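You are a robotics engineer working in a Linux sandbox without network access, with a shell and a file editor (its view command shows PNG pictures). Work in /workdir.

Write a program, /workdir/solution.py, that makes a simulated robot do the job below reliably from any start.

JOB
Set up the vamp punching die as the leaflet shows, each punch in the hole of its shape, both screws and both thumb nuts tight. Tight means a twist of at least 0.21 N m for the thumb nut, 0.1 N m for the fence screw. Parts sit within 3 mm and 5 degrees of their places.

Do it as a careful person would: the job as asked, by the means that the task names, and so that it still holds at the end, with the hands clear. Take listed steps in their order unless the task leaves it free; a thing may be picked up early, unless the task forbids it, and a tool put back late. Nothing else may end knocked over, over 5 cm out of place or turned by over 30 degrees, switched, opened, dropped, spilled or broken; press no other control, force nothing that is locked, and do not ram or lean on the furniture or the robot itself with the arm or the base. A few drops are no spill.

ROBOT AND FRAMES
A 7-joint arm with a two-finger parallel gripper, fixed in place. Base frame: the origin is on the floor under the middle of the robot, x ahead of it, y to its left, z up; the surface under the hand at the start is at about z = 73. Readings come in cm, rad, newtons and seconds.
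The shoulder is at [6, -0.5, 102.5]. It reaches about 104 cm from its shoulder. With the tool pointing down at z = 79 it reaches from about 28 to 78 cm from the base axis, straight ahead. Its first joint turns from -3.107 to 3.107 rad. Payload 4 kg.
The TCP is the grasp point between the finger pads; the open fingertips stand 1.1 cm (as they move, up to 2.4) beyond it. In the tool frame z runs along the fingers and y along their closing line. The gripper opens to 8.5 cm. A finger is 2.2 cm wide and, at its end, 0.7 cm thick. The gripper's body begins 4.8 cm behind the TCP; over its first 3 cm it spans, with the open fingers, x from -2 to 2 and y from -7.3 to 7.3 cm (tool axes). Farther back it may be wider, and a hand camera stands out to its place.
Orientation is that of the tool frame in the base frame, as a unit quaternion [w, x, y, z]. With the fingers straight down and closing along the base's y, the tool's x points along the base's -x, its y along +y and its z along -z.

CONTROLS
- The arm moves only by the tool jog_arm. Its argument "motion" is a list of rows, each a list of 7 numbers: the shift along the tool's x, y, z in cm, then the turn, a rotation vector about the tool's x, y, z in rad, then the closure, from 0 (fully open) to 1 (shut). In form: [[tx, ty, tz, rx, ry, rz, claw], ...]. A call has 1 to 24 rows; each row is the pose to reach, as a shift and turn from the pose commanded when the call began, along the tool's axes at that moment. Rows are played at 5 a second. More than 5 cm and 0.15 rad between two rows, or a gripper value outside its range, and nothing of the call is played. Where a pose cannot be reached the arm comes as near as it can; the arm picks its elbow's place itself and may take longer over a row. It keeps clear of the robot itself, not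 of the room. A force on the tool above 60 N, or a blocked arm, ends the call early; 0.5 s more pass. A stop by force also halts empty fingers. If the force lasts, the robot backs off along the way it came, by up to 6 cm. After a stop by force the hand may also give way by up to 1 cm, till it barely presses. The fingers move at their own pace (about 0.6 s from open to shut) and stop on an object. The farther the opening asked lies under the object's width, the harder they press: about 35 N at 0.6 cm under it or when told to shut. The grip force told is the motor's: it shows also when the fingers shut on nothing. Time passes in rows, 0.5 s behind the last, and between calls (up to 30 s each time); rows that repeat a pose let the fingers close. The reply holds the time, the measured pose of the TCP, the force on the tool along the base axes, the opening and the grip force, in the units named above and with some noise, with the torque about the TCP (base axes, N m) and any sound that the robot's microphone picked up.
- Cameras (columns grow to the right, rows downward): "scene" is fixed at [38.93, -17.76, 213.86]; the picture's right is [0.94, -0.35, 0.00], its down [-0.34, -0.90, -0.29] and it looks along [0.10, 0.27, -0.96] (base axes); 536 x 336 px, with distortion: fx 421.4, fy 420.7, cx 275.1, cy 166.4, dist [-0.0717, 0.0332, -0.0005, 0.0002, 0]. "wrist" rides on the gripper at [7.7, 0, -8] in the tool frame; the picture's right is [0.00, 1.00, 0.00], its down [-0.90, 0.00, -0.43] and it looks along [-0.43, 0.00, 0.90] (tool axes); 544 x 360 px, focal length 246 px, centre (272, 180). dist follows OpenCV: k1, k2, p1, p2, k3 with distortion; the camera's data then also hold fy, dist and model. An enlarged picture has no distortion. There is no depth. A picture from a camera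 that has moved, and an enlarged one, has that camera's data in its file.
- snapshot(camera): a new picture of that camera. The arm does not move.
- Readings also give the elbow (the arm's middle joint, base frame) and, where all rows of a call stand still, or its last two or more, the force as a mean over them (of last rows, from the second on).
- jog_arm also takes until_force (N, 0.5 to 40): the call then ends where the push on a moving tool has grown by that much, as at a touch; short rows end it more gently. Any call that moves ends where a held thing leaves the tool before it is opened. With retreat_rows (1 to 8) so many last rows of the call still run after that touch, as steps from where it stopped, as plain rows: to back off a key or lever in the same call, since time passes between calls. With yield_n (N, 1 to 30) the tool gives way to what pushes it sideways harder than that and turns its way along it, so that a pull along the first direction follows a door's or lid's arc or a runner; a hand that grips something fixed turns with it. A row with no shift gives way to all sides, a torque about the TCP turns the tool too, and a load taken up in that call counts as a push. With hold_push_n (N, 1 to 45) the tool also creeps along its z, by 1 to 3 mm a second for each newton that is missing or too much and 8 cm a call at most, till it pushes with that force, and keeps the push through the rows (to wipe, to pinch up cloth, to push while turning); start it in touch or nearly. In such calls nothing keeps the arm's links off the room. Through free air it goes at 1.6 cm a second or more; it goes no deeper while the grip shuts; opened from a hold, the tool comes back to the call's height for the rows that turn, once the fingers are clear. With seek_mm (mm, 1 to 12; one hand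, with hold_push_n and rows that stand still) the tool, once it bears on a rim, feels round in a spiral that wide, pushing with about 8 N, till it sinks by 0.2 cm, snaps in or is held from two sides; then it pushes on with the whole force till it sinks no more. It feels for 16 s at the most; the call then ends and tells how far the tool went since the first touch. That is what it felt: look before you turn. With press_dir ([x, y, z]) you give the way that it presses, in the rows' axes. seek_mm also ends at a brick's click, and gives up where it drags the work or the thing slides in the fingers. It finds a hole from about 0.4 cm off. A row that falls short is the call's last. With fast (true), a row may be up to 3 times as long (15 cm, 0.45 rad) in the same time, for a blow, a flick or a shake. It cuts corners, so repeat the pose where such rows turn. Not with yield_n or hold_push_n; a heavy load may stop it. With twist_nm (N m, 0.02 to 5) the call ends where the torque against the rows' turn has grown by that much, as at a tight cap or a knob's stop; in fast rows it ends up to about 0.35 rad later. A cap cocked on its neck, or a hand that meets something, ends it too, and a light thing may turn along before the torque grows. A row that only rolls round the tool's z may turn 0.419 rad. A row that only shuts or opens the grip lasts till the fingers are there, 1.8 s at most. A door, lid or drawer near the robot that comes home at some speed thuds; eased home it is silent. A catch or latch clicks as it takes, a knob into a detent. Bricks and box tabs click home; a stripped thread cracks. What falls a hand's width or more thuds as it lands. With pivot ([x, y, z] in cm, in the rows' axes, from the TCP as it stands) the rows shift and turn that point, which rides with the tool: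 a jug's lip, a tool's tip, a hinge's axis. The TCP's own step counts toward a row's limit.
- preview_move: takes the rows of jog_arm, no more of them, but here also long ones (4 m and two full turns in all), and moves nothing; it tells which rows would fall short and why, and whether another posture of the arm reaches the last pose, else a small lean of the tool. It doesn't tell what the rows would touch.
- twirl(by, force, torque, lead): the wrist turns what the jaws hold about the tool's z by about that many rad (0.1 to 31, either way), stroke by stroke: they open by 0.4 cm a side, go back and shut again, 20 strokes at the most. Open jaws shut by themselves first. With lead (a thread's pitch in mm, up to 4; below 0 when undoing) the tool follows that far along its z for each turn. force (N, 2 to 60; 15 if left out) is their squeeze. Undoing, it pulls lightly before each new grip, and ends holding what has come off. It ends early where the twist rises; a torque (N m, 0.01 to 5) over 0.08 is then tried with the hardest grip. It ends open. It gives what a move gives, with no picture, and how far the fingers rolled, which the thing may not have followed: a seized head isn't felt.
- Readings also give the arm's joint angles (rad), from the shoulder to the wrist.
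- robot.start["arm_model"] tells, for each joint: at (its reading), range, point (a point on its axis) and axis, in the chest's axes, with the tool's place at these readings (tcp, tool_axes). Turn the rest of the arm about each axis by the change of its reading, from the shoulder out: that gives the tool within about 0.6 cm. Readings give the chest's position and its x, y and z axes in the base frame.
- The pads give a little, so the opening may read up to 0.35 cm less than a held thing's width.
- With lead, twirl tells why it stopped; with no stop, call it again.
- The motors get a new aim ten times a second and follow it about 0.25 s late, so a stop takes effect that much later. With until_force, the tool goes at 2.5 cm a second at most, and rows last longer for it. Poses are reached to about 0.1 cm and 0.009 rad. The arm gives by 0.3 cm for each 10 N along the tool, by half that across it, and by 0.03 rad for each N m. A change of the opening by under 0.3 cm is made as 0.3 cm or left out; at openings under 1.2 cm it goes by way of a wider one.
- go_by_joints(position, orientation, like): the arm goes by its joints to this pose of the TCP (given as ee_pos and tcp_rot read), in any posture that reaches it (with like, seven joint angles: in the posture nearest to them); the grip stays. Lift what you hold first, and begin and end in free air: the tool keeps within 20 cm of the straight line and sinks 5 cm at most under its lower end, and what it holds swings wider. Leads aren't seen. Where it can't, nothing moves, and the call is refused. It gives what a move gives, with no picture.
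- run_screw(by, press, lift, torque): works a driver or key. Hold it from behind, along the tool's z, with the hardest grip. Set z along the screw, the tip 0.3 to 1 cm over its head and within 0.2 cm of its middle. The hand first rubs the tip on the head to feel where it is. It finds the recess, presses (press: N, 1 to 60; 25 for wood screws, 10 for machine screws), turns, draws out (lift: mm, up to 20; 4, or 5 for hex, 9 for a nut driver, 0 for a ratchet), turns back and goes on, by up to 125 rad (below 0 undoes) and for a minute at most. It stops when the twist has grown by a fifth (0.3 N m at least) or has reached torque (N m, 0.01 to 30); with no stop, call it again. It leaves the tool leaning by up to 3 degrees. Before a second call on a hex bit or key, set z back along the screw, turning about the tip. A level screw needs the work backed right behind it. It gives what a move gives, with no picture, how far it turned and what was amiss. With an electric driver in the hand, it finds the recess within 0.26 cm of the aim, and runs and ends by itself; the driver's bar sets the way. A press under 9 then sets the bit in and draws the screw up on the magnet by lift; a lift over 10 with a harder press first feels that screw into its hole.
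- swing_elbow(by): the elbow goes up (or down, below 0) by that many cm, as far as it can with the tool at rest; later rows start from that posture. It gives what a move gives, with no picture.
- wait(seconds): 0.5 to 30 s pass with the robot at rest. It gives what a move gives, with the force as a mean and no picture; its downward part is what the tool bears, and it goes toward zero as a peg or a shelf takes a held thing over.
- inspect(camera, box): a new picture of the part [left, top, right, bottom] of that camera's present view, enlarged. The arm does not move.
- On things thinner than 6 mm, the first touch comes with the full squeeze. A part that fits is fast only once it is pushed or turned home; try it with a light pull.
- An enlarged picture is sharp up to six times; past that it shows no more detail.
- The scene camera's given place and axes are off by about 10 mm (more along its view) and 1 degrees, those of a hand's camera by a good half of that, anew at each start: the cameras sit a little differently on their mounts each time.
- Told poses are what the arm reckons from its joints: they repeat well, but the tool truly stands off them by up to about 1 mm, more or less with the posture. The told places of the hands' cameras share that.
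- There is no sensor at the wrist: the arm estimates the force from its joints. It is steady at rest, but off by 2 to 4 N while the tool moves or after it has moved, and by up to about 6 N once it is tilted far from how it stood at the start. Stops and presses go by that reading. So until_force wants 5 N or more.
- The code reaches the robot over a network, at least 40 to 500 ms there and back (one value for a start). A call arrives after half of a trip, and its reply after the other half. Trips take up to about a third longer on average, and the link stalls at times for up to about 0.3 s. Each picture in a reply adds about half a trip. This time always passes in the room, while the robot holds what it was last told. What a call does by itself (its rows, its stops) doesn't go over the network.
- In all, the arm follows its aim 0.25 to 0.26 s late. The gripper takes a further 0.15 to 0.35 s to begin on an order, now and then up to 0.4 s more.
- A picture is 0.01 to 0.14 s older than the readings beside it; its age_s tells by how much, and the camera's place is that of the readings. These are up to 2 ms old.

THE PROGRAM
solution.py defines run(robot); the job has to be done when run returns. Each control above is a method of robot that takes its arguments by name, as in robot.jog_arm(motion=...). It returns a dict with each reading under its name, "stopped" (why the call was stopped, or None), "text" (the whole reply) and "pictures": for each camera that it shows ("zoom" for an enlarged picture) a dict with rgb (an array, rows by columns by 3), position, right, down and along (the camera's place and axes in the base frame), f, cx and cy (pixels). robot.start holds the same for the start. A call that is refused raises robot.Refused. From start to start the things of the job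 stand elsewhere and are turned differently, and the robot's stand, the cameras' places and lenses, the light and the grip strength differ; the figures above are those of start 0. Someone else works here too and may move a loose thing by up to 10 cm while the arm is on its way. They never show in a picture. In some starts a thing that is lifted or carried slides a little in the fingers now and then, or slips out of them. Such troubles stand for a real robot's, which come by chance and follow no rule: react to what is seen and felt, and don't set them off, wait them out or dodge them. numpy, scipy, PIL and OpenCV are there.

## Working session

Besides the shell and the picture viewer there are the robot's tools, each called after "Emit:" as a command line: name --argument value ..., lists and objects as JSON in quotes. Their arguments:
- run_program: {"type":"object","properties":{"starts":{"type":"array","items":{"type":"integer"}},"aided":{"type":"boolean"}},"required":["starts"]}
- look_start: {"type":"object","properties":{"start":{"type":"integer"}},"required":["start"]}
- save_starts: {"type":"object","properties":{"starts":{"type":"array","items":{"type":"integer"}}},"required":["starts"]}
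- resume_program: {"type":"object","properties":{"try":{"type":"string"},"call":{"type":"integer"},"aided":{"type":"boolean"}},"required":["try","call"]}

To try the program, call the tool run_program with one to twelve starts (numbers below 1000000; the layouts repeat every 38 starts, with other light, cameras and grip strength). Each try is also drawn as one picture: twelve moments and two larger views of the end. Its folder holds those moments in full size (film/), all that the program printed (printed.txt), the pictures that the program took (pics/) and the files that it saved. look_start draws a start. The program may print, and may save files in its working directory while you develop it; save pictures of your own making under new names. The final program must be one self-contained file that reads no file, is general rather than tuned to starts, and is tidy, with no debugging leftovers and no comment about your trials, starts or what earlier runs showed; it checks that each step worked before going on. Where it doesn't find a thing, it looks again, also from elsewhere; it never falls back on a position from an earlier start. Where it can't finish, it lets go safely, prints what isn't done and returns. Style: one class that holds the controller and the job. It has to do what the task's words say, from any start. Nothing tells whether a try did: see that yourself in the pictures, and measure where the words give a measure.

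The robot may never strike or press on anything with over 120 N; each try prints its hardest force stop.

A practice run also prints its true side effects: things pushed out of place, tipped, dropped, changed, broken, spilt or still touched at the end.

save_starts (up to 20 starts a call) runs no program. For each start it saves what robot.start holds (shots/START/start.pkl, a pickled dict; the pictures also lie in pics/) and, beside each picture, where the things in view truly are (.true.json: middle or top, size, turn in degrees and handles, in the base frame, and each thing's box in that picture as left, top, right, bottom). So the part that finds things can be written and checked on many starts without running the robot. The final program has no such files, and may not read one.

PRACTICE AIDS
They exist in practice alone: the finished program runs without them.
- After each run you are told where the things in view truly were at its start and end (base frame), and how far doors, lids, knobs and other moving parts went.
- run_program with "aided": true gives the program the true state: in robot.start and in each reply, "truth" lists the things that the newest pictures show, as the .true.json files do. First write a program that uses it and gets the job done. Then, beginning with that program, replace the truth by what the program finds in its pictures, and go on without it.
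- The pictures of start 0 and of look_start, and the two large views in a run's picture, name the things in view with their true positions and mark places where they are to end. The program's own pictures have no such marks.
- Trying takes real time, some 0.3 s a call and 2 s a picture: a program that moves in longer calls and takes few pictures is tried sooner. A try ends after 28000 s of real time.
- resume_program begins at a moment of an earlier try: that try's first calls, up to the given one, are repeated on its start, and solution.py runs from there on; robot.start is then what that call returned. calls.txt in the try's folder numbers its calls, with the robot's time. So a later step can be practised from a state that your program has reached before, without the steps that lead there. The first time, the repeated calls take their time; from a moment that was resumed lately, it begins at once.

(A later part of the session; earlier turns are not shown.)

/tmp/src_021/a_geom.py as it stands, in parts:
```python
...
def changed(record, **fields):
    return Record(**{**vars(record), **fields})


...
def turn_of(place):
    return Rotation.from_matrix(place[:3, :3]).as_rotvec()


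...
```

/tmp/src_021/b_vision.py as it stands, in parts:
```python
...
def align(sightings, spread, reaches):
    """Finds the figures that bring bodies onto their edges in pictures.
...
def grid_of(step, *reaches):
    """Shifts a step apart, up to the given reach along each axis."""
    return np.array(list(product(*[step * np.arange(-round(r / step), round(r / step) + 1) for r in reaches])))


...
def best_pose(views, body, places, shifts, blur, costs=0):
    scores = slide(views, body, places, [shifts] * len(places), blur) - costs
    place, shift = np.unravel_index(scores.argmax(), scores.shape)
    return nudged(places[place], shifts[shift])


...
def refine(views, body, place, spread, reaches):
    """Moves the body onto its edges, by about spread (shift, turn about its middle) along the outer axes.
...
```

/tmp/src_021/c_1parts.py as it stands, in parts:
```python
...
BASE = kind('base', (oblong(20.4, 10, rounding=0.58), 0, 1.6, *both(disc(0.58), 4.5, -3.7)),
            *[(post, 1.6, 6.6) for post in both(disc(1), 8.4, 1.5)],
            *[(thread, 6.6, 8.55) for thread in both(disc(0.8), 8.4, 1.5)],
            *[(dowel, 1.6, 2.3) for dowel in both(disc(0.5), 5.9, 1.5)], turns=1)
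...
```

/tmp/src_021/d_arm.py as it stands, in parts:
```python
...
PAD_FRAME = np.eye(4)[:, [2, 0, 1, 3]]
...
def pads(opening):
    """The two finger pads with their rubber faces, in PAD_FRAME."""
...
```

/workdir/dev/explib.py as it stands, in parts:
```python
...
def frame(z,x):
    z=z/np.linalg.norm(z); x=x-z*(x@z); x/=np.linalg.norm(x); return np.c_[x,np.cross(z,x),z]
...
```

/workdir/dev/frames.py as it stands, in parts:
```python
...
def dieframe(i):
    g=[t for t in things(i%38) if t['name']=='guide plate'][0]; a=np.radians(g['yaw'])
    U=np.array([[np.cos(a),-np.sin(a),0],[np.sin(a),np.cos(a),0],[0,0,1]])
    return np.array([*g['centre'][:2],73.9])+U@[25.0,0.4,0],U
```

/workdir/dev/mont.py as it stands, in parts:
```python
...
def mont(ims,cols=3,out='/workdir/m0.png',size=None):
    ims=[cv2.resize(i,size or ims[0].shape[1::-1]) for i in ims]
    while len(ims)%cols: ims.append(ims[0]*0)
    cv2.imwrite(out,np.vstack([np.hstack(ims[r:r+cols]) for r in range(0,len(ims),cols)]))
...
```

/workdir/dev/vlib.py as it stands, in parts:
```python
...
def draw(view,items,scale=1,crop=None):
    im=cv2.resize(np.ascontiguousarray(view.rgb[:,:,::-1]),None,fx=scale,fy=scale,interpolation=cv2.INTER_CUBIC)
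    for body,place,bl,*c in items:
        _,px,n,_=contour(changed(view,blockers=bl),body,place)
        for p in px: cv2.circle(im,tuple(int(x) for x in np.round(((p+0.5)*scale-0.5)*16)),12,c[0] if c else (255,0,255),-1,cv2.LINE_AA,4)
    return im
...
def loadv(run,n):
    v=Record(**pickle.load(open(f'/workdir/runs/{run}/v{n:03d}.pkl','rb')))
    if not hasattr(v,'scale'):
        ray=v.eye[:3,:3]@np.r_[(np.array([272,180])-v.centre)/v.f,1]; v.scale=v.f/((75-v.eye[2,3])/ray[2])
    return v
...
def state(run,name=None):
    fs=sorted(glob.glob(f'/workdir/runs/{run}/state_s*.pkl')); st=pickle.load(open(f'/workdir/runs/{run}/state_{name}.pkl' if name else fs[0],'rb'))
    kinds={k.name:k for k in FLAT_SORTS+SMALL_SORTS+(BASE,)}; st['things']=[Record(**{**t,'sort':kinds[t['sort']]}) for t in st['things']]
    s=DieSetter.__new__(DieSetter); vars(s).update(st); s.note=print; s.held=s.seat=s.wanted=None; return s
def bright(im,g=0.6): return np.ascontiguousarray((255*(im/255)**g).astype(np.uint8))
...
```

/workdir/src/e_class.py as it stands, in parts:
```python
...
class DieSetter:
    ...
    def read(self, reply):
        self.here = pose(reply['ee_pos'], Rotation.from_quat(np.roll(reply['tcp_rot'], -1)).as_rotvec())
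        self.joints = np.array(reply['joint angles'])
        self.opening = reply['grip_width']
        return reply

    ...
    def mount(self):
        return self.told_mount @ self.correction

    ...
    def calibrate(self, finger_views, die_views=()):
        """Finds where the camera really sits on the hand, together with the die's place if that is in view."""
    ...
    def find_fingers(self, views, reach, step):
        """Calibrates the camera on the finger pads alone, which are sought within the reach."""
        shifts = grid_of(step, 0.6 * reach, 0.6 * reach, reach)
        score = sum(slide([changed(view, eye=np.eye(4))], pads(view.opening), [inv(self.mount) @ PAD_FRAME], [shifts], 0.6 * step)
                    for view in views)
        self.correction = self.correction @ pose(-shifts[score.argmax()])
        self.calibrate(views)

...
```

```bash
cd /workdir; cat src/d_plan.py; cat dev/hooks.py dev/run_main.py dev/mock.py src/build.sh dev/sub.py dev/all.py
```

```text
# ---------------------------------------------------------------- choosing grips

def box_skin(x, y, z, step):
    points = np.array(list(product(*[np.linspace(*span, int(np.ptp(span) / step + 1.99)) for span in (x, y, z)])))
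    return points[((points == points.min(0)) | (points == points.max(0))).any(1)]


@lru_cache
def hand_points(width, opening):
    """Points of the fingers, and of the rest of the hand, while it closes from the opening to the width."""
    tip, inner, outer = tip_reach(width), width / 2, opening / 2
    finger = np.r_[box_skin((-1.1, 1.1), (inner, outer + 0.7), (tip - 0.55, tip), 0.37),
                   box_skin((-1.1, 1.1), (inner, outer + 1.3), (tip - 2, tip - 0.55), 0.37),
                   box_skin((-1.1, 1.1), (inner, outer + 1.3), (tip - 3.5, tip - 2.4), 0.6)]
    rest = np.r_[box_skin((-1.4, 1.4), (inner + 0.5, outer + 3.4), (tip - 5, tip - 3.5), 1.1),
                 box_skin((-2, 2), (inner + 1, min(outer + 4.3, 7.3)), (tip - 6.5, tip - 5), 1.4),
                 box_skin((-2, 2), (0, 6.3 + opening / 8.5), (-8, -4.8), 1.5), box_skin((6.5, 9.7), (0, 1.4), (-11.4, -8.3), 1.6),
                 box_skin((4, 7.4), (0, 4.8), (-16.5, -13.5), 1.7), box_skin((-5.5, -3.1), (0, 2), (-12, -8), 2),
                 [(x, y, z) for x, y in disc(9.2, corners=12)[:7] for z in np.arange(-9.5, -36, -2.5)]]
    return [np.r_[half, half * (1, -1, 1)] for half in (finger, rest)]


def holds(sort):
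    """Ways to pinch a part: a frame with y along the closing line, the width, the length of touch along z, a cost."""
    result = []
    for number, (outline, bottom, top, *_) in enumerate(sort.prisms[:2 if sort.body.top > 2 and sort.colour else 1]):
        asides = [0, 2, -2, 4, -4] if not sort.colour else [0, 0.3, -0.3] if sort.turns and not number else [0]
        for angle, aside in product(circle_of(4)[:4 // (sort.turns or 4)], asides):
            frame = pose(turn=Z * angle) @ pose((aside, 0, (bottom + top) / 2))
            result.append((frame, np.ptp(outline @ frame[:2, 1]), top - bottom, number + 0.4 * abs(aside)))
    if sort.colour:
        result.append((pose(sort.body.middle, X * sort.lying), sort.body.top, 0.5, 1.2))
    return [hold for hold in result if hold[1] < 7]


def grips(sort, gap):
    """The hand's attitudes in a part's frame, each with the offsets that put the pads on the part and their costs."""
    result = []
    offsets = grid_of(0.125, 1.25, 0, 1.25)

    def within_pads(points):
        points = points + offsets[:, None] - 0.75 * Z
        return np.minimum(1.1 - abs(points[..., 0]), -points[..., 2])

    for frame, width, length, cost in holds(sort):
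        points = carry(inv(frame), sort.body.points)
        wider = points[abs(points[:, 1]) > width / 2 + 0.12]
        for tilt in circle_of(48) if sort.colour else deg([0, 7.5, -7.5, 15, -15]):
            turn = pose(turn=Y * (np.pi + tilt))
            touch = within_pads(np.outer(np.linspace(-0.45, 0.45, 10) * length, turn[2, :3]))
            firm = (touch / 0.35).clip(0, 1).mean(1) * length / min(length, 1.2)
            costs = cost + 2 * (1 - firm).clip(0) + 0.25 * abs(offsets[:, 0]) + 0.1 * abs(offsets[:, 2] + 0.4)
            costs[(firm < 0.4) | (within_pads(wider @ turn[:3, :3]) > -0.15).any(1)] = np.inf
            result += priced(Record(pose=frame @ turn @ pose(-Z * (tip_reach(width) - 0.75)), offsets=-offsets,
                                    width=width, opening=np.ptp(points[:, 1]) + 2 * gap), costs)
    return result


def priced(grip, costs):
    """A list with the grip at these costs, less the offsets that are ruled out; empty if all are."""
    keep = np.isfinite(costs)
    return [changed(grip, offsets=grip.offsets[keep], costs=costs[keep])] * bool(keep.any())


def axial(options):
    """The grips that hold a part from above and on its axis."""
    return [kept for grip in options if grip.pose[2, 2] < -0.9999
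            for kept in priced(grip, np.where(grip.offsets[:, 0] == 0, grip.costs, np.inf))]


def cheapest(options, works=bool):
    """The best of the grips that works, with its best offset alone; None if there is none."""
    for grip in sorted(options, key=lambda option: option.costs.min()):
        best = grip.costs.argmin()
        grip = changed(grip, pose=grip.pose @ pose(grip.offsets[best]), offsets=np.zeros((1, 3)), costs=grip.costs[[best]])
        if works(grip):
            return grip
    return None


def alike(sort, place):
    """The poses in which the part is just where it is at this place."""
    level = 0 if sort.turns else np.arctan2(place[2, 1], place[2, 0]) * (abs(place[2, 2]) < 0.9999)
    angles = circle_of(sort.turns or 16)
    if not sort.turns and abs(place[2, 2]) < 0.5:
        angles = np.r_[angles, deg([-8, 8, 172, 188])]
    spins = [place @ pose(turn=Z * (level + angle)) for angle in angles]
    return spins + [spin @ pose(Z * sort.body.top, Y * np.pi) for spin in spins if sort.flips]


def likeness(sort, place, wanted):
    """How far (cm, rad) the part at this place is from the wanted one."""
    gap = norm(carry(place, sort.body.middle) - carry(wanted, sort.body.middle))
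    angle = min(norm(turn_of(inv(wanted) @ same)) if sort.turns else np.arccos(min(1, same[:3, 2] @ wanted[:3, 2]))
                for same in alike(sort, place))
    return gap, angle


def surroundings(ground):
    """The map of heights with the margins that the fingers need and like, and those for the hand."""
    return Record(ground=ground, tight=widened(ground, 0.1), roomy=widened(ground, 0.4), wide=widened(ground, 0.7),
                  near=widened(widened(ground, 1.3), 1.3))


def hand_costs(tool, grip, room, slack=0.0):
    """What it costs to bring the hand down to each of the grip's offsets from this pose; infinite where it can't."""
    tilt, roll = np.arccos(min(1, -tool[2, 2] * 0.999999)), abs(tool[2, 1])
    cost = 0.5 * tilt ** 2 + 6 * roll ** 2 if tilt < deg(64) and roll < 0.4 else np.inf
    if cost < np.inf:
        middle = tool @ pose(grip.offsets.mean(0))
        cost += strain(middle) + 0.5 * strain(nudged(middle, Z * 7))
    if cost == np.inf:
        return np.full(len(grip.offsets), np.inf)
    shifts = (grip.offsets @ tool[:3, :3].T)[:, None]

    def depth(layer, points):
        points = carry(tool, points)
        points = points[height_at(room.near, points + shifts.mean(0)) > points[:, 2] + shifts[..., 2].min() - 1]
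        return sunk(layer, points + shifts) if len(points) else np.full(len(shifts), -1)

    fingertips, rest = hand_points(grip.width, grip.opening)
    blocked = (depth(room.tight, fingertips) > slack - 0.07) | (depth(room.wide, rest) > slack - 0.4)
    return np.where(blocked, np.inf, cost + 2 * (depth(room.roomy, fingertips) + 0.22).clip(0, 0.5))


def narrowed(options, sort, place, room):
    """The grips with which the part can be taken from this place or put there, with the cost of that added."""
    poses = alike(sort, place)
    return [kept for grip in options for kept in
            priced(grip, grip.costs + np.min([hand_costs(same @ grip.pose, grip, room) for same in poses], axis=0))]


def tool_for(grip, sort, place, room, slack=0.01):
    """The best pose of the tool while this one grip has the part at the place; None if there is none."""
    cost, tool = min(((hand_costs(same @ grip.pose, grip, room, slack)[0], same @ grip.pose)
                      for same in alike(sort, place)), key=lambda option: option[0])
    return tool if cost < np.inf else None


def clearance(ground, level):
    """A map of how far the bare board reaches round each cell."""
    bare = np.uint8(abs(ground.heights - level) < 0.05)
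    return Record(corner=ground.corner, heights=cv2.distanceTransform(bare, cv2.DIST_L2, 5) * CELL)


def free_spots(ground, level):
    """Points on the bare board with room round them, in easy reach; the best first."""
    room = clearance(ground, level).heights[::5, ::5]
    points = np.indices(room.shape).reshape(2, -1).T * 5 * CELL + ground.corner
    room = room.ravel()
    merit = np.where(room > 2.5, room.clip(0, 7) - 0.15 * abs(norm(points - SHOULDER[:2], axis=1) - 56), -np.inf)
    result = []
    while len(result) < 6 and merit.max() > -np.inf:
        result.append(np.r_[points[merit.argmax()], level])
        merit[norm(points - result[-1][:2], axis=1) < 6] = -np.inf
    return result


def resting_places(sort, ground, level):
    """Poses in which a part can be put down on a free spot, each with a cost."""
    ways = []
    if sort.colour:
        ways += [(heading, sort.lying, 0.3 * sort.flips) for heading in (0, 180, -25, -155, 25, 155, 90, -90)]
    if sort is not SCREW and sort is not SLOT:
        ways += [(heading, 0, 1.5 * (sort.body.top > 3)) for heading in (0, 90, 45, -45)[:4 if sort.turns else 1]]
    result = []
    for (rank, spot), (heading, tilt, cost) in product(enumerate(free_spots(ground, level)), ways):
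        place = pose(spot, Z * (bearing(spot) + deg(heading))) @ pose(turn=X * tilt) @ pose(-sort.body.middle)
        points = carry(place, sort.body.points)
        if height_at(ground, points).max() < level + 0.05:
            result.append((cost + 0.08 * rank, nudged(place, Z * (level - points[:, 2].min()))))
    return result


def choose_grip(sort, place, seat, room, level, gap):
    """A grip on the part, and where to take it with that: to its seat, or to a spot that allows a better grip.

    Without a seat the part only has to go to a free spot. Returns two None if it cannot be gripped.
    """
    def best_for(choices, target):
        return cheapest(narrowed(choices, sort, target, room),
                        lambda grip: all(tool_for(grip, sort, end, room) is not None for end in (place, target)))

    options = grips(sort, gap)
    picks = narrowed(options, sort, place, room)
    puts, direct = options, None
    if picks and seat is not None:
        puts = narrowed(axial(options) if sort is NUT else options, sort, seat, room)
        direct = best_for(axial(picks) if sort is NUT else picks, seat)
    plans = [(direct.costs[0], direct, seat)] if direct else []
    if picks and (not direct or direct.costs[0] > 2.5):
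        stops = []
        for cost, stop in resting_places(sort, room.wide, level):
            onward = cheapest(narrowed(puts, sort, stop, room))
            stops.append((cost + 0.01 * norm((stop - place)[:3, 3]) + (onward.costs[0] if onward else 20), stop))
        for cost, stop in sorted(stops, key=lambda option: option[0]):
            first = best_for(picks, stop)
            if first and (cost < 20 or likeness(sort, place, stop)[1] > 0.5):
                plans.append((cost + first.costs[0], first, stop))
            if len(plans) > 5:
                break
    return min(plans, key=lambda plan: plan[0], default=(0, None, None))[1:]


def ways_out(sort, place, room, level):
    """Shifts over the board that give the fingers room beside a part that is hemmed in; the best first."""
    points, space, solid = carry(place, sort.body.points), clearance(room.ground, level), widened(room.ground, -0.2)
    pinches = np.array([carry(place @ frame, [(x, side * (width / 2 + 0.6), 0) for x in (-0.7, 0, 0.7) for side in (-1, 1)])
                        for frame, width, *_ in holds(sort) if abs((place @ frame)[2, 1]) < 0.4 or not sort.turns])
    options = []
    for shift in grid_of(0.5, 4, 4, 0):
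        swept = points + np.outer(np.linspace(0, 1, 8), shift)[:, None]
        if sunk(solid, swept).max() < max(0.15, sunk(solid, points) + 0.01):
            free = height_at(space, pinches + shift).min(1).max()
            options.append((min(free, 2) + 0.5 * min(height_at(space, points + shift).min(), 1) - 0.15 * norm(shift), shift))
    return [shift for _, shift in sorted(options, key=lambda option: -option[0])[:12]]


def choose_drag(sort, place, room, level):
    """The pose of the shut fingers on a part that is hemmed in, and the shift that draws it clear; or two None."""
    if sort.body.top > 2 and abs(place[2, 2]) > 0.7:
        return None, None
    top = np.r_[carry(place, sort.spot)[:2], carry(place, sort.body.corners[0])[:, 2].max()]
    outward = np.cross(carry(pose(turn=Z * bearing(top)), X), Z)
    tips, aside, pinches = hand_points(0, 0)[0], grid_of(0.2, 0.6, 0.6, 0), grips(sort, 0.25)
    for shift in ways_out(sort, place, room, level):
        options = []
        for yaw, lean in product(circle_of(24), deg([0, 12, 25])):
            tool = pose(turn=outward * lean) @ hand(yaw)
            turned = carry(tool, tips)
            tool[:3, 3] = top - turned[turned[:, 2] < turned[:, 2].min() + 0.05].mean(0)
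            fist = Record(width=0, opening=0, offsets=aside @ tool[:3, :3])
            costs = sum(hand_costs(nudged(tool, share * shift), fist, room) for share in (0, 0.5, 1))
            costs = costs + 3 * norm(aside, axis=1) + 4 * lean
            options.append((-costs.min(), nudged(tool, aside[costs.argmin()])))
        merit, tool = best_of(options)
        if merit > -np.inf and narrowed(pinches, sort, nudged(place, shift), room):
            return tool, shift
    return None, None


# ======== development hooks
import pickle, time
np.set_printoptions(precision=3, suppress=True, linewidth=200)
class Spy:
    def __init__(s, robot): s.r = robot; s.calls = 0; s.time = robot.start['time_s']; s.f = open('calls.log', 'w'); s.truth = robot.start.get('truth')
    def __getattr__(s, name):
        a = getattr(s.r, name)
        if name in ('start', 'Refused'): return a
        def call(**kw):
            s.calls += 1
            try: r = a(**kw)
            except s.r.Refused as e: print(s.calls, name, kw, 'REFUSED', e, file=s.f, flush=True); raise
            s.time = r.get('time_s', s.time)
            if name != 'inspect': print(s.calls, name, len(kw.get('motion', [])), {k: v for k, v in kw.items() if k != 'motion'}, r['text'].replace('\n', ' | ')[:900], file=s.f, flush=True)
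            return r
        return call
class Dev(DieSetter):
    def __init__(s, robot):
        s.log = open('log.txt', 'w'); s.shots = []; s.t0 = time.time()
        if 'wrist' not in robot.start.get('pictures', {}): robot.start['pictures'] = robot.snapshot(camera='wrist')['pictures']
        super().__init__(Spy(robot))
    def note(s, *a): print('[%d t%.0f r%.0f c%.0f]' % (s.robot.calls, s.robot.time, time.time() - s.t0, time.process_time()), *a, file=s.log, flush=True)
    def photo(s, *a, **k):
        v = super().photo(*a, **k); v.n = len(s.shots); s.shots.append(0); print('   v%d' % v.n, file=s.log, end='')
        pickle.dump(vars(v), open('v%03d.pkl' % v.n, 'wb')); return v
    def where(s, place):
        D = inv(s.frame) @ place
        return '[%.2f %.2f %.2f t%.0f h%.1f]' % (*D[:3, 3], np.degrees(np.arccos(np.clip(abs(D[2, 2]), -1, 1))), np.degrees(np.arctan2(D[1, 0], D[0, 0])))
    def save(s, name):
        st = {k: getattr(s, k) for k in ('frame', 'correction', 'told_mount', 'goal', 'claw', 'surveys', 'outdated')}; st['backdrop'] = s.backdrop
        st['things'] = [{**vars(t), 'sort': t.sort.name} for t in s.things]; st['lens'] = s.lens
        pickle.dump(st, open('state_%s.pkl' % name, 'wb')); s.note('STATE', name, 'call', s.robot.calls)
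    def load(s, path):
        st = pickle.load(open(path, 'rb')); kinds = {k.name: k for k in FLAT_SORTS + SMALL_SORTS + (BASE,)}
        st['things'] = [Record(**{**t, 'sort': kinds[t['sort']]}) for t in st['things']]; vars(s).update(st); s.chart()
import traceback
class Run(Dev):
    twirls = (NUT,)
    def install(s, sort, seat):
        try: r = super().install(sort, seat)
        except Setback as e:
            s.note('GIVEUP', sort.name, e); print('GIVEUP', sort.name, e)
            if not (sort.body.top > 3 or sort is SCREW or sort is NUT or sort is BUSH): raise
            r = None
        s.steps = getattr(s, 'steps', 0) + 1
        s.save(str(s.steps)); return r
    def survey_views(s):
        if s.surveys >= 7: raise Setback('too many surveys')
        return super().survey_views()
    def find_things(s, views):
        super().find_things(views); s.note([t.sort.name[:5] + '?' * (not t.trusted) + s.where(t.place) for t in s.things if t.sort is SCREW or not t.trusted]); s.save('s%d' % s.surveys)
    def tighten(s, thing):
        if any(thing.sort is k for k in s.twirls):
            try: super().tighten(thing)
            except Setback as e: s.note('TIGHTEN', e); s.recover()
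def run(robot):
    s = Run(robot)
    try: s.work()
    except Exception: s.note(traceback.format_exc()); print('stopped early')
exec(open('/workdir/dev/all.py').read())
KINDS={k.name:k for k in FLAT_SORTS+SMALL_SORTS+(BASE,)}
class Mock:
    class Refused(Exception): pass
    def __init__(s,st):
        s.start=pickle.load(open(f'/workdir/shots/{st}/start.pkl','rb')); s.T=nudged(hand(0.3),(50,15,105)); s.q=joints_for(s.T); s.w=8.5; s.t=0; s.calls=0; s.me=None; s.warned=0
        s.start.update(s.reply())
    def reply(s,stopped=None):
        return {'ee_pos':s.T[:3,3],'tcp_rot':np.roll(Rotation.from_matrix(s.T[:3,:3]).as_quat(),1),'joint angles':s.q,'grip_width':s.w,'stopped':stopped,'text':'','time_s':s.t,'fingers rolled':1,'force':[0,0,0]}
    def jog_arm(s,motion,**k):
        assert 1<=len(motion)<=24; base=s.T; bad={}; s.calls+=1; s.t+=0.9+len(motion)*.2; prev=np.eye(4)
        for r in motion:
            P=pose(r[:3],r[3:6]); assert 0<=r[6]<=1
            assert norm(P[:3,3]-prev[:3,3])<=5 and norm(turn_of(inv(prev)@P))<=.15,('row too long',norm(P[:3,3]-prev[:3,3]),norm(turn_of(inv(prev)@P)))
            prev=P; s.T=base@P; q=s.q+min((wrap(p-s.q) for p in postures(s.T)),key=norm)
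            if norm(tool_at(q)[:3,3]-s.T[:3,3])>.05: bad['reach']=round(norm(tool_at(q)[:3,3]-s.T[:3,3]),2)
            if abs(q[4:]).max()>3.05 or abs(q[5])>2.04: bad['limit']=q
            if abs(q-s.q).max()>.6: bad['jump']=(s.q,q)
            s.q=q
            if s.me and s.me.room:
                d=sunk(s.me.room.ground,carry(s.T,np.concatenate(hand_points(max(round(s.w,1),.1),max(round(s.w,1),.1)))))
                if d>max(0.02,bad.get('hit',(0,))[0]): bad['hit']=(round(float(d),2),s.me.where(s.T))
        if bad:
            import traceback; fs=[f.name for f in traceback.extract_stack()][-6:-3]
            if 'drag' not in fs and s.warned<6: s.warned+=1; print('   !!',s.me.wanted and s.me.wanted.name,fs,bad)
        w=8.5*(1-r[6]); s.w=s.width if w<0.1 else w
        return s.reply()
    def go_by_joints(s,position,orientation,like): s.q=np.array(like); s.T=tool_at(like); return s.reply()
    def twirl(s,**k): return s.reply('the twist rose to the torque asked for')
    def swing_elbow(s,by): return s.reply()
class Blind(DieSetter):
    verbose=False
    def note(s,*a):
        if s.verbose or a[0] in('SETBACK','drag','neighbour'): print('  ',*a)
    def where(s,p): return np.round((inv(s.frame)@p)[:3,3],1)
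    def find_die(s):
        s.frame=s.S['frame']; s.told_mount=s.S['told_mount']; s.correction=s.S['correction']; s.things=[Record(sort=BASE,place=s.frame,seated=True,trusted=True)]; s.backdrop=BACKDROP,s.frame; s.chart()
    def find_leaflet(s):
        super().find_leaflet(); s.backdrop=STAND,s.frame@pose((3,19.5,-.9))@pose(turn=X*deg(60)); s.chart()
    def photo(s,points,margin): return Record(eye=np.eye(4),blockers=[],opening=s.opening)
    def find_things(s,views):
        if s.surveys>1: raise Setback('second survey')
        s.things=[Record(sort=KINDS[n],place=p,seated=n=='base',trusted=True) for n,p in pickle.load(open(f'runs/019_start{s.st}/things.pkl','rb'))]
        for t in s.things[1:]: t.place=settled([],t.sort,t.place,s.footing(t))
        s.outdated=False
        s.chart()
    def drag(s,thing): s.robot.width=0.; s.drags=getattr(s,'drags',0)+1; assert s.drags<4,'drags'; return super().drag(thing)
    def pick(s,thing,grip): s.robot.width=grip.width; super().pick(thing,grip)
refine=lambda views,body,place,*a:(0.7,place)
best_pose=lambda views,body,places,*a:places[len(places)//2]
find_in_hand=lambda views,sort,expected,pinch:(0.7,expected)
find_small=lambda *a:[]
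slide=lambda views,body,places,shifts,blur:np.zeros(np.shape(shifts)[:2])
if __name__=='__main__':
  for st in eval(sys.argv[1]):
    r=Mock(st); s=Blind(r); s.st=st; s.S=loads(st)[0]; r.me=s; s.verbose=len(sys.argv)>2; t0=time.process_time()
    try: s.work()
    except (Setback,AssertionError) as e: print('FAILED',e)
    print(st,'calls',r.calls,'time %.0f cpu %.0f'%(r.t,time.process_time()-t0),flush=True)
#!/bin/sh
# usage: build.sh [dev run file]
cd /workdir
if [ -n "$1" ]; then cat src/[a-y]_*.py dev/hooks.py $1 > solution.py; else cat src/[a-z]_*.py | grep -v '^ *self\.note(' > solution.py; fi
def sub(path,a,b,n=1):
    s=open(path).read(); assert s.count(a)>=1,(path,a); open(path,'w').write(s.replace(a,b) if n==0 else s.replace(a,b,n))
def block(path,start,end,new):
    s=open(path).read(); a=s.index(start); b=s.index(end,a+1) if end else len(s); open(path,'w').write(s[:a]+new+s[b:])
G,V,P,S,A,D,C=('/workdir/src/%s.py'%n for n in 'a_geom b_vision c_1parts c_search d_arm d_plan e_class'.split())
import glob
for f in sorted(glob.glob('/workdir/src/[a-y]_*.py'))+['/workdir/dev/vlib.py']: exec(compile(open(f).read(),f,'exec'))
```

```bash
cd /workdir; cat dev/vlib.py dev/t_cal.py dev/t_hand.py dev/lg.sh dev/cl.sh; ls runs/021_start0 | head -30; du -sh runs; df -h /workdir | tail -1
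```

```text
import sys,pickle,time,glob
sys.path.insert(0,'/workdir/dev')
from frames import dieframe,things
from mont import mont
import numpy as np
np.set_printoptions(precision=3,suppress=True,linewidth=170)
def draw(view,items,scale=1,crop=None):
    im=cv2.resize(np.ascontiguousarray(view.rgb[:,:,::-1]),None,fx=scale,fy=scale,interpolation=cv2.INTER_CUBIC)
    for body,place,bl,*c in items:
        _,px,n,_=contour(changed(view,blockers=bl),body,place)
        for p in px: cv2.circle(im,tuple(int(x) for x in np.round(((p+0.5)*scale-0.5)*16)),12,c[0] if c else (255,0,255),-1,cv2.LINE_AA,4)
    return im
def fit_dims(make,sight,x0,spread,reaches,verbose=False):
    """sight: list of (view, key, place(x), blockers); make(x,key)->shape. joint GN over x (dims and poses)."""
    x=np.array(x0,float); spread=np.array(spread,float); ims=[tones(s[0]) for s in sight]
    for reach in reaches:
        rows=[]; sup=[]; cache={}
        def mk(k,key):
            if (k,key) not in cache:
                y=x.copy()
                if k>=0: y[k]+=1e-5
                cache[k,key]=make(y,key)
            return cache[k,key]
        for im,(v,key,place,bl,idx) in zip(ims,sight):
            b=mk(-1,key); T=place(x); pts,px,n,_=contour(changed(v,blockers=bl),b,T)
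            if len(pts)<4: sup.append(0); continue
            look={tuple(p):i for i,p in enumerate(b.points)}; ii=np.array([look[tuple(p)] for p in pts])
            span=max(2,reach*v.f/norm(carry(T,b.middle))); off,cl=nearest_edges(im,px,n,span)
            J=np.zeros((len(pts),len(x)))
            for k in idx:
                y=x.copy(); y[k]+=1e-5; bb=mk(k,key) if k<make.n else b
                if len(bb.points)!=len(b.points): bb=b
                J[:,k]=((project(v,carry(place(y),bb.points[ii]))-px)*n).sum(1)/1e-5*spread[k]
            rows.append((J,off,cl,np.full(len(pts),span))); sup.append((cl*np.exp(-(off/span)**2)).mean())
        J,off,cl,span=(np.concatenate(c) for c in zip(*rows)); st=np.zeros(len(x))
        for _ in range(4):
            w=cl/span**2/(1+(3*(off-J@st)/span)**2)
            st=np.linalg.solve(J.T*w@J+np.eye(len(x)),J.T*w@off-(x-x0)/spread)
        x=x+st*spread
    return x,np.array(sup)
def loadv(run,n):
    v=Record(**pickle.load(open(f'/workdir/runs/{run}/v{n:03d}.pkl','rb')))
    if not hasattr(v,'scale'):
        ray=v.eye[:3,:3]@np.r_[(np.array([272,180])-v.centre)/v.f,1]; v.scale=v.f/((75-v.eye[2,3])/ray[2])
    return v
def show(run,ns,out='/workdir/m0.png',cols=3,size=None):
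    ims=[]
    for n in ns:
        im=np.ascontiguousarray(loadv(run,n).rgb[:,:,::-1]); cv2.putText(im,str(n),(5,20),0,0.7,(255,0,255),2); ims.append(im)
    mont(ims,cols,out,size)
STARTS=(0,2,4,9,10,11,13,14,16,19)
def loads(st,r='019'):
    run=f'{r}_start{st}'; S=pickle.load(open(f'/workdir/runs/{run}/survey.pkl','rb')); return S,[loadv(run,n) for n in S['views']]
def ortho(V,frame,corner,extent,z,cell,grid=5):
    size=tuple(int(e/cell) for e in extent); acc=np.zeros((size[1],size[0],3),np.float32); cov=np.zeros(size[::-1],np.float32)
    for v in V:
        pl=frame@pose((*corner,z)); m=plan_view(v,open_pixels(v),pl,size,cell); acc+=plan_view(v,v.rgb.astype(np.float32),pl,size,cell)*m[...,None]; cov+=m
    im=np.ascontiguousarray((acc/np.maximum(cov,1e-3)[...,None]).astype(np.uint8)[::-1,:,::-1])
    if grid:
        for u in np.arange(np.ceil(corner[0]/grid)*grid,corner[0]+extent[0],grid):
            for w in np.arange(np.ceil(corner[1]/grid)*grid,corner[1]+extent[1],grid):
                p=(int(round((u-corner[0])/cell)),size[1]-1-int(round((w-corner[1])/cell))); cv2.drawMarker(im,p,(255,0,255),cv2.MARKER_CROSS,7)
    return im
def strip(V,k,T,r=2.6,n=3,size=200,over=True):
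    ims=[]
    for v in cut_outs(V,carry(T,k.body.middle),r)[:n]:
        sc=size/max(v.rgb.shape[:2]); im=draw(v,[(k.body,inv(v.eye)@T,v.blockers)] if over else [],sc)
        c=np.zeros((size,size,3),np.uint8); c[:im.shape[0],:im.shape[1]]=im[:size,:size]; ims.append(c)
    return ims+[np.zeros((size,size,3),np.uint8)]*(n-len(ims))
def offline(S,quiet=False):
    s=DieSetter.__new__(DieSetter); s.frame=S['frame']; s.correction=S['correction']; s.told_mount=S['told_mount']
    s.things=[Record(sort=BASE,place=s.frame,seated=True,trusted=True)]; s.notes=[]; s.backdrop=STAND,s.frame@pose((3,22,-.9))@pose(turn=X*deg(60)); s.seat=s.wanted=None; s.note=(lambda *a: s.notes.append(a)) if quiet else (lambda *a: print(*a)); return s
def describe(s,t):
    D=inv(s.frame)@t.place; return '%s%s[%.1f,%.1f,%.2f t%.0f]'%(t.sort.name[:5],'?'*(not t.trusted),*D[:3,3],np.degrees(np.arccos(np.clip(D[2,2],-1,1))))
def state(run,name=None):
    fs=sorted(glob.glob(f'/workdir/runs/{run}/state_s*.pkl')); st=pickle.load(open(f'/workdir/runs/{run}/state_{name}.pkl' if name else fs[0],'rb'))
    kinds={k.name:k for k in FLAT_SORTS+SMALL_SORTS+(BASE,)}; st['things']=[Record(**{**t,'sort':kinds[t['sort']]}) for t in st['things']]
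    s=DieSetter.__new__(DieSetter); vars(s).update(st); s.note=print; s.held=s.seat=s.wanted=None; return s
def bright(im,g=0.6): return np.ascontiguousarray((255*(im/255)**g).astype(np.uint8))
def lab(im,t): cv2.putText(im,str(t),(5,20),0,0.6,(255,0,255),2); return im
def wh(s,T):
    D=inv(s.frame)@T; return '[%.2f %.2f %.2f t%.0f h%.1f]'%(*D[:3,3],np.degrees(np.arccos(np.clip(D[2,2],-1,1))),np.degrees(np.arctan2(D[1,0],D[0,0])))
KINDS=lambda: {k.name:k for k in FLAT_SORTS+SMALL_SORTS}
def hands(name=None):
    H=[Record(**h) for f in 'ab' for h in pickle.load(open(f'/workdir/dev/hand_{f}.pkl','rb'))]
    H=[h for h in H if name is None or h.name.startswith(name)]
    for h in H: h.view=changed(loadv(h.run,h.n),eye=h.mount); h.sort=KINDS()[h.name]; h.tag=h.run[9:]+'/%d'%h.n
    return H
def tile(v,items,T,k,size=300,g=0.75,r=None):
    c=project(v,carry(inv(v.eye)@T,k.body.middle)); half=(r or k.body.radius+0.5)*v.f/carry(inv(v.eye)@T,k.body.middle)[2]
    sc=size/2/half; M=np.array([[sc,0,size/2-sc*c[0]],[0,sc,size/2-sc*c[1]]])
    w=changed(v,rgb=bright(cv2.warpAffine(v.rgb,M,(size,size),flags=cv2.INTER_CUBIC),g),f=v.f*sc,centre=(v.centre-c)*sc+size/2)
    return draw(w,[(b,inv(v.eye)@P_,v.blockers,*col) for b,P_,*col in items])
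exec(open('/workdir/dev/all.py').read())
import re
for st in (0,2,3,4,7,9,10,11,13,14,16,19):
    run=f'021_start{st}'; s=state(run); l=[l for l in open(f'/workdir/runs/{run}/log.txt') if 'calib' in l][-1]; ns=[int(x) for x in re.findall(r'v(\d+)',l)]
    F=[changed(loadv(run,n),blockers=[]) for n in ns[:2]]; Dv=[loadv(run,n) for n in ns[-4:]]
    old=s.correction.copy(); out=[]
    # profile of the slide score along the tool's z at the final calibration
    zs=np.arange(-0.8,0.81,0.05)
    sc=sum(slide([changed(v,eye=s.mount)],pads(v.opening),[PAD_FRAME],[np.outer(zs,Z)],0.04)[0] for v in F)
    t=time.time(); s.correction=np.eye(4); s.find_fingers(F,2.6,0.16); c1=s.correction.copy(); s.find_fingers(F,0.7,0.06); c2=s.correction.copy()
    q=s.calibrate(F,Dv); c3=s.correction.copy(); s.find_fingers(F,0.7,0.06); q=s.calibrate(F,Dv)
    print(st,'z*%.2f gain %.2f'%(zs[sc.argmax()],sc.max()-sc[16]),'old',old[:3,3].round(2),'1',c1[:3,3].round(2),'2',c2[:3,3].round(2),'3',c3[:3,3].round(2),'4',s.correction[:3,3].round(2),'q%.2f'%q,s.frame[:3,3].round(2),'%.0fs'%(time.time()-t))
exec(open('/workdir/dev/all.py').read())
from collections import defaultdict
R=defaultdict(list)
for h in hands():
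    if h.sort is SPRING or h.sort is NUT: continue
    mid=carry(h.expected,h.sort.body.middle); ray=unit((mid-h.mount[:3,3])*(1,0,1)); down=np.cross(ray,Y)
    ds=np.arange(-1,1.01,0.04); sc=slide([h.view],h.sort.body,[h.expected],[np.outer(ds,down)],0.06)[0]-0.1*abs(ds)
    d=ds[sc.argmax()]
    R[h.run[9:]].append('%s%d(%.0f,%.0f)%+.2f'%(h.name[:2],h.n,np.degrees(np.arctan2(h.g0[0],h.g0[2])),np.degrees(np.arctan2(h.g1[0],h.g1[2])),d) if abs(h.g0[0])>0.4 or abs(d)>0.1 else '%+.0f'%(d*100))
for k,v in R.items(): print(k,' '.join(v))
#!/bin/sh
# usage: lg.sh run_start from to  -> log lines with call numbers in range
sed -E 's/ +(v[0-9]+)/ \1/g; s/; the commanded pose is now the measured one//' runs/$1/log.txt | awk -v a=$2 -v b=$3 '{ if (match($0,/\[[0-9]+ t/)) {n=substr($0,RSTART+1,RLENGTH-3)+0}; if (n>=a && n<=b) print }' | sed -E 's/( v[0-9]+){8,}( v[0-9]+)/ ..\2/; s/ r[0-9]+ c[0-9]+//' | cut -c1-${4:-220}
#!/bin/sh
# usage: cl.sh run_start from to  -> calls
awk -v a=$2 -v b=$3 '$1>=a && $1<=b' runs/$1/calls.log | sed -E 's/tcp_rot[^|]*\| //; s/joint angles.*chest axes[^|]*//; s/; the commanded pose is now the measured one//' | cut -c1-${4:-330}
calls.log
calls.txt
film
film.png
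log.txt
pics
printed.txt
solution.py
state_1.pkl
state_2.pkl
state_3.pkl
state_4.pkl
state_5.pkl
state_s1.pkl
v000.pkl
v001.pkl
v002.pkl
v003.pkl
v004.pkl
v005.pkl
v006.pkl
v007.pkl
v008.pkl
v009.pkl
v010.pkl
v011.pkl
v012.pkl
v013.pkl
v014.pkl
v015.pkl
4.2G	runs
/dev/vda        252G  5.7G   76G   7% /
```

```bash
cd /workdir; export OPENBLAS_NUM_THREADS=1; cat > dev/t_cal.py <<'E'
exec(open('/workdir/dev/all.py').read())
import re
for st in (0,2,3,4,7,9,10,11,13,14,16,19):
    run=f'021_start{st}'; s=state(run); l=[l for l in open(f'/workdir/runs/{run}/log.txt') if 'calib' in l][-1]; ns=[int(x) for x in re.findall(r'v(\d+)',l)]
    F=[changed(loadv(run,n),blockers=[]) for n in ns[:2]]; Dv=[loadv(run,n) for n in ns[-4:]]
    old=s.correction.copy(); oldf=s.frame.copy()
    t=time.time(); s.correction=np.eye(4); s.find_fingers(F,2.6,0.16); s.find_fingers(F,0.7,0.06); c2=s.correction.copy()
    Dv=[changed(v,eye=v.told@s.correction) for v in Dv]
    s.frame = best_pose(Dv, BASE.body, [s.frame], grid_of(0.1, .7, .7, .7), 0.1)
    s.frame = refine(Dv, BASE.body, s.frame, (1, 1, 1, 0, 0, 0.05), (0.4, 0.3, 0.2))[1]
    f1=s.frame.copy()
    q=s.calibrate(F,Dv); c3=s.correction.copy()
    print(st,'old',old[:3,3].round(2),turn_of(old).round(4),'2',c2[:3,3].round(2),turn_of(c2).round(4),'3',c3[:3,3].round(2),turn_of(c3).round(4),'q%.2f'%q,oldf[:3,3].round(2),f1[:3,3].round(2),s.frame[:3,3].round(2))
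E
python dev/t_cal.py
```

```text
0 old [ 0.1  -0.22 -0.78] [-0.003  0.006  0.009] 2 [ 0.09 -0.22 -0.78] [-0.002  0.006  0.009] 3 [ 0.1  -0.22 -0.78] [-0.003  0.006  0.009] q0.52 [56.18 28.67 73.85] [56.2  28.68 73.86] [56.18 28.67 73.85]
2 old [ 0.1  -0.52 -1.7 ] [ 0.008 -0.005 -0.005] 2 [ 0.11 -0.54 -1.69] [ 0.006 -0.006 -0.005] 3 [ 0.09 -0.52 -1.7 ] [ 0.008 -0.005 -0.005] q0.46 [49.13 28.63 73.84] [49.11 28.61 73.86] [49.13 28.63 73.84]
3 old [-0.22 -0.3  -0.59] [-0.002 -0.006 -0.002] 2 [-0.24 -0.27 -0.59] [ 0.001 -0.004 -0.001] 3 [-0.22 -0.3  -0.59] [-0.002 -0.006 -0.002] q0.37 [49.22 42.83 73.91] [49.28 42.85 73.96] [49.22 42.83 73.91]
4 old [ 0.03 -0.16  0.09] [0.003 0.007 0.005] 2 [ 0.03 -0.15  0.09] [0.004 0.006 0.006] 3 [ 0.03 -0.16  0.09] [0.003 0.007 0.005] q0.49 [56.13 21.54 73.85] [56.14 21.55 73.86] [56.13 21.54 73.85]
7 old [-0.19 -0.08  0.25] [ 0.004 -0.005  0.006] 2 [-0.18 -0.08  0.25] [ 0.004 -0.007  0.006] 3 [-0.19 -0.08  0.25] [ 0.004 -0.005  0.006] q0.49 [52.66 25.1  73.79] [52.64 25.11 73.79] [52.66 25.1  73.79]
9 old [-0.02 -0.19 -0.34] [ 0.003 -0.005  0.004] 2 [ 0.01 -0.17 -0.34] [ 0.005 -0.008  0.004] 3 [-0.02 -0.19 -0.34] [ 0.003 -0.005  0.004] q0.46 [45.58 32.21 73.8 ] [45.57 32.26 73.82] [45.58 32.21 73.8 ]
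10 old [ 0.17 -0.04  1.29] [-0.007 -0.004  0.004] 2 [ 0.19 -0.04  1.29] [-0.007 -0.006  0.004] 3 [ 0.17 -0.04  1.29] [-0.007 -0.004  0.004] q0.47 [49.21 42.81 73.9 ] [49.18 42.83 73.91] [49.21 42.81 73.9 ]
11 old [0.32 0.85 1.11] [ 0.001  0.004 -0.001] 2 [0.28 0.85 1.12] [0.001 0.009 0.   ] 3 [0.32 0.85 1.11] [ 0.001  0.004 -0.001] q0.46 [52.65 39.35 73.88] [52.72 39.31 73.94] [52.65 39.35 73.88]
13 old [-0.33  0.07  0.32] [ 0.01   0.005 -0.004] 2 [-0.32  0.06  0.33] [ 0.009  0.004 -0.004] 3 [-0.33  0.07  0.32] [ 0.01   0.005 -0.004] q0.48 [50.01 -9.49 73.94] [49.99 -9.47 73.93] [50.01 -9.49 73.94]
14 old [ 0.03  0.22 -0.44] [ 0.002 -0.007  0.016] 2 [ 0.06  0.08 -0.19] [ 0.    -0.01   0.017] 3 [ 0.03  0.22 -0.44] [ 0.002 -0.007  0.016] q0.44 [56.15 28.51 74.12] [56.13 28.54 74.03] [56.15 28.51 74.12]
16 old [ 0.3  -0.17 -0.26] [ 0.006 -0.001  0.002] 2 [ 0.31 -0.17 -0.26] [ 0.006 -0.002  0.002] 3 [ 0.3  -0.17 -0.26] [ 0.006 -0.001  0.002] q0.48 [ 50.   -19.44  73.86] [ 50.   -19.43  73.86] [ 50.   -19.44  73.86]
19 old [0.61 0.71 0.93] [ 0.006 -0.004 -0.006] 2 [0.62 0.68 0.94] [ 0.004 -0.005 -0.006] 3 [0.61 0.71 0.93] [ 0.006 -0.004 -0.006] q0.48 [ 49.96 -14.49  73.82] [ 49.93 -14.48  73.82] [ 49.96 -14.49  73.82]
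```

```bash
cd /workdir; export OPENBLAS_NUM_THREADS=1; cat > /tmp/t.py <<'E'
exec(open('/workdir/dev/all.py').read())
import re
for st in (0,2,3,4,7,9,10,11,13,14,16,19):
    print(st, np.round(dieframe(st)[:3,3],2) if isinstance(dieframe(st),np.ndarray) else dieframe(st), state(f'021_start{st}').frame[:3,3].round(2))
st=14
run=f'021_start{st}'; s=state(run); l=[l for l in open(f'/workdir/runs/{run}/log.txt') if 'calib' in l][-1]; ns=[int(x) for x in re.findall(r'v(\d+)',l)]
F=[changed(loadv(run,n),blockers=[]) for n in ns[:2]]; old=s.mount.copy()
s.correction=np.eye(4); s.find_fingers(F,2.6,0.16); s.find_fingers(F,0.7,0.06); new=s.mount.copy()
ims=[draw(changed(v,rgb=bright(v.rgb)),[(pads(v.opening),inv(m)@PAD_FRAME,[])],1.5) for m in (old,new) for v in F]
mont(ims,2,'/workdir/m0.png',None)
for m in (old,new): print([align([(v,pads(v.opening),lambda f:inv(m)@PAD_FRAME)],[1e-4],())[1][0] for v in F])
E
python /tmp/t.py
```

```text
0 (array([56.161, 28.605, 73.9  ]), array([[ 0.707,  0.707,  0.   ],
       [-0.707,  0.707,  0.   ],
       [ 0.   ,  0.   ,  1.   ]])) [56.18 28.67 73.85]
2 (array([49.061, 28.605, 73.9  ]), array([[ 0.707,  0.707,  0.   ],
       [-0.707,  0.707,  0.   ],
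       [ 0.   ,  0.   ,  1.   ]])) [49.13 28.63 73.84]
3 (array([49.061, 42.705, 73.9  ]), array([[ 0.707,  0.707,  0.   ],
       [-0.707,  0.707,  0.   ],
       [ 0.   ,  0.   ,  1.   ]])) [49.22 42.83 73.91]
4 (array([56.161, 21.505, 73.9  ]), array([[ 0.707,  0.707,  0.   ],
       [-0.707,  0.707,  0.   ],
       [ 0.   ,  0.   ,  1.   ]])) [56.13 21.54 73.85]
7 (array([52.661, 25.005, 73.9  ]), array([[ 0.707,  0.707,  0.   ],
       [-0.707,  0.707,  0.   ],
       [ 0.   ,  0.   ,  1.   ]])) [52.66 25.1  73.79]
9 (array([45.561, 32.105, 73.9  ]), array([[ 0.707,  0.707,  0.   ],
       [-0.707,  0.707,  0.   ],
       [ 0.   ,  0.   ,  1.   ]])) [45.58 32.21 73.8 ]
10 (array([49.061, 42.705, 73.9  ]), array([[ 0.707,  0.707,  0.   ],
       [-0.707,  0.707,  0.   ],
       [ 0.   ,  0.   ,  1.   ]])) [49.21 42.81 73.9 ]
11 (array([52.561, 39.205, 73.9  ]), array([[ 0.707,  0.707,  0.   ],
       [-0.707,  0.707,  0.   ],
       [ 0.   ,  0.   ,  1.   ]])) [52.65 39.35 73.88]
13 (array([49.9, -9.5, 73.9]), array([[ 0.,  1.,  0.],
       [-1.,  0.,  0.],
       [ 0.,  0.,  1.]])) [50.01 -9.49 73.94]
14 (array([56.161, 28.605, 73.9  ]), array([[ 0.707,  0.707,  0.   ],
       [-0.707,  0.707,  0.   ],
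       [ 0.   ,  0.   ,  1.   ]])) [56.15 28.51 74.12]
16 (array([ 49.9, -19.5,  73.9]), array([[ 0.,  1.,  0.],
       [-1.,  0.,  0.],
       [ 0.,  0.,  1.]])) [ 50.   -19.44  73.86]
19 (array([ 49.9, -14.5,  73.9]), array([[ 0.,  1.,  0.],
       [-1.,  0.,  0.],
       [ 0.,  0.,  1.]])) [ 49.96 -14.49  73.82]
[array([0.445]), array([0.485])]
[array([0.604]), array([0.628])]
```

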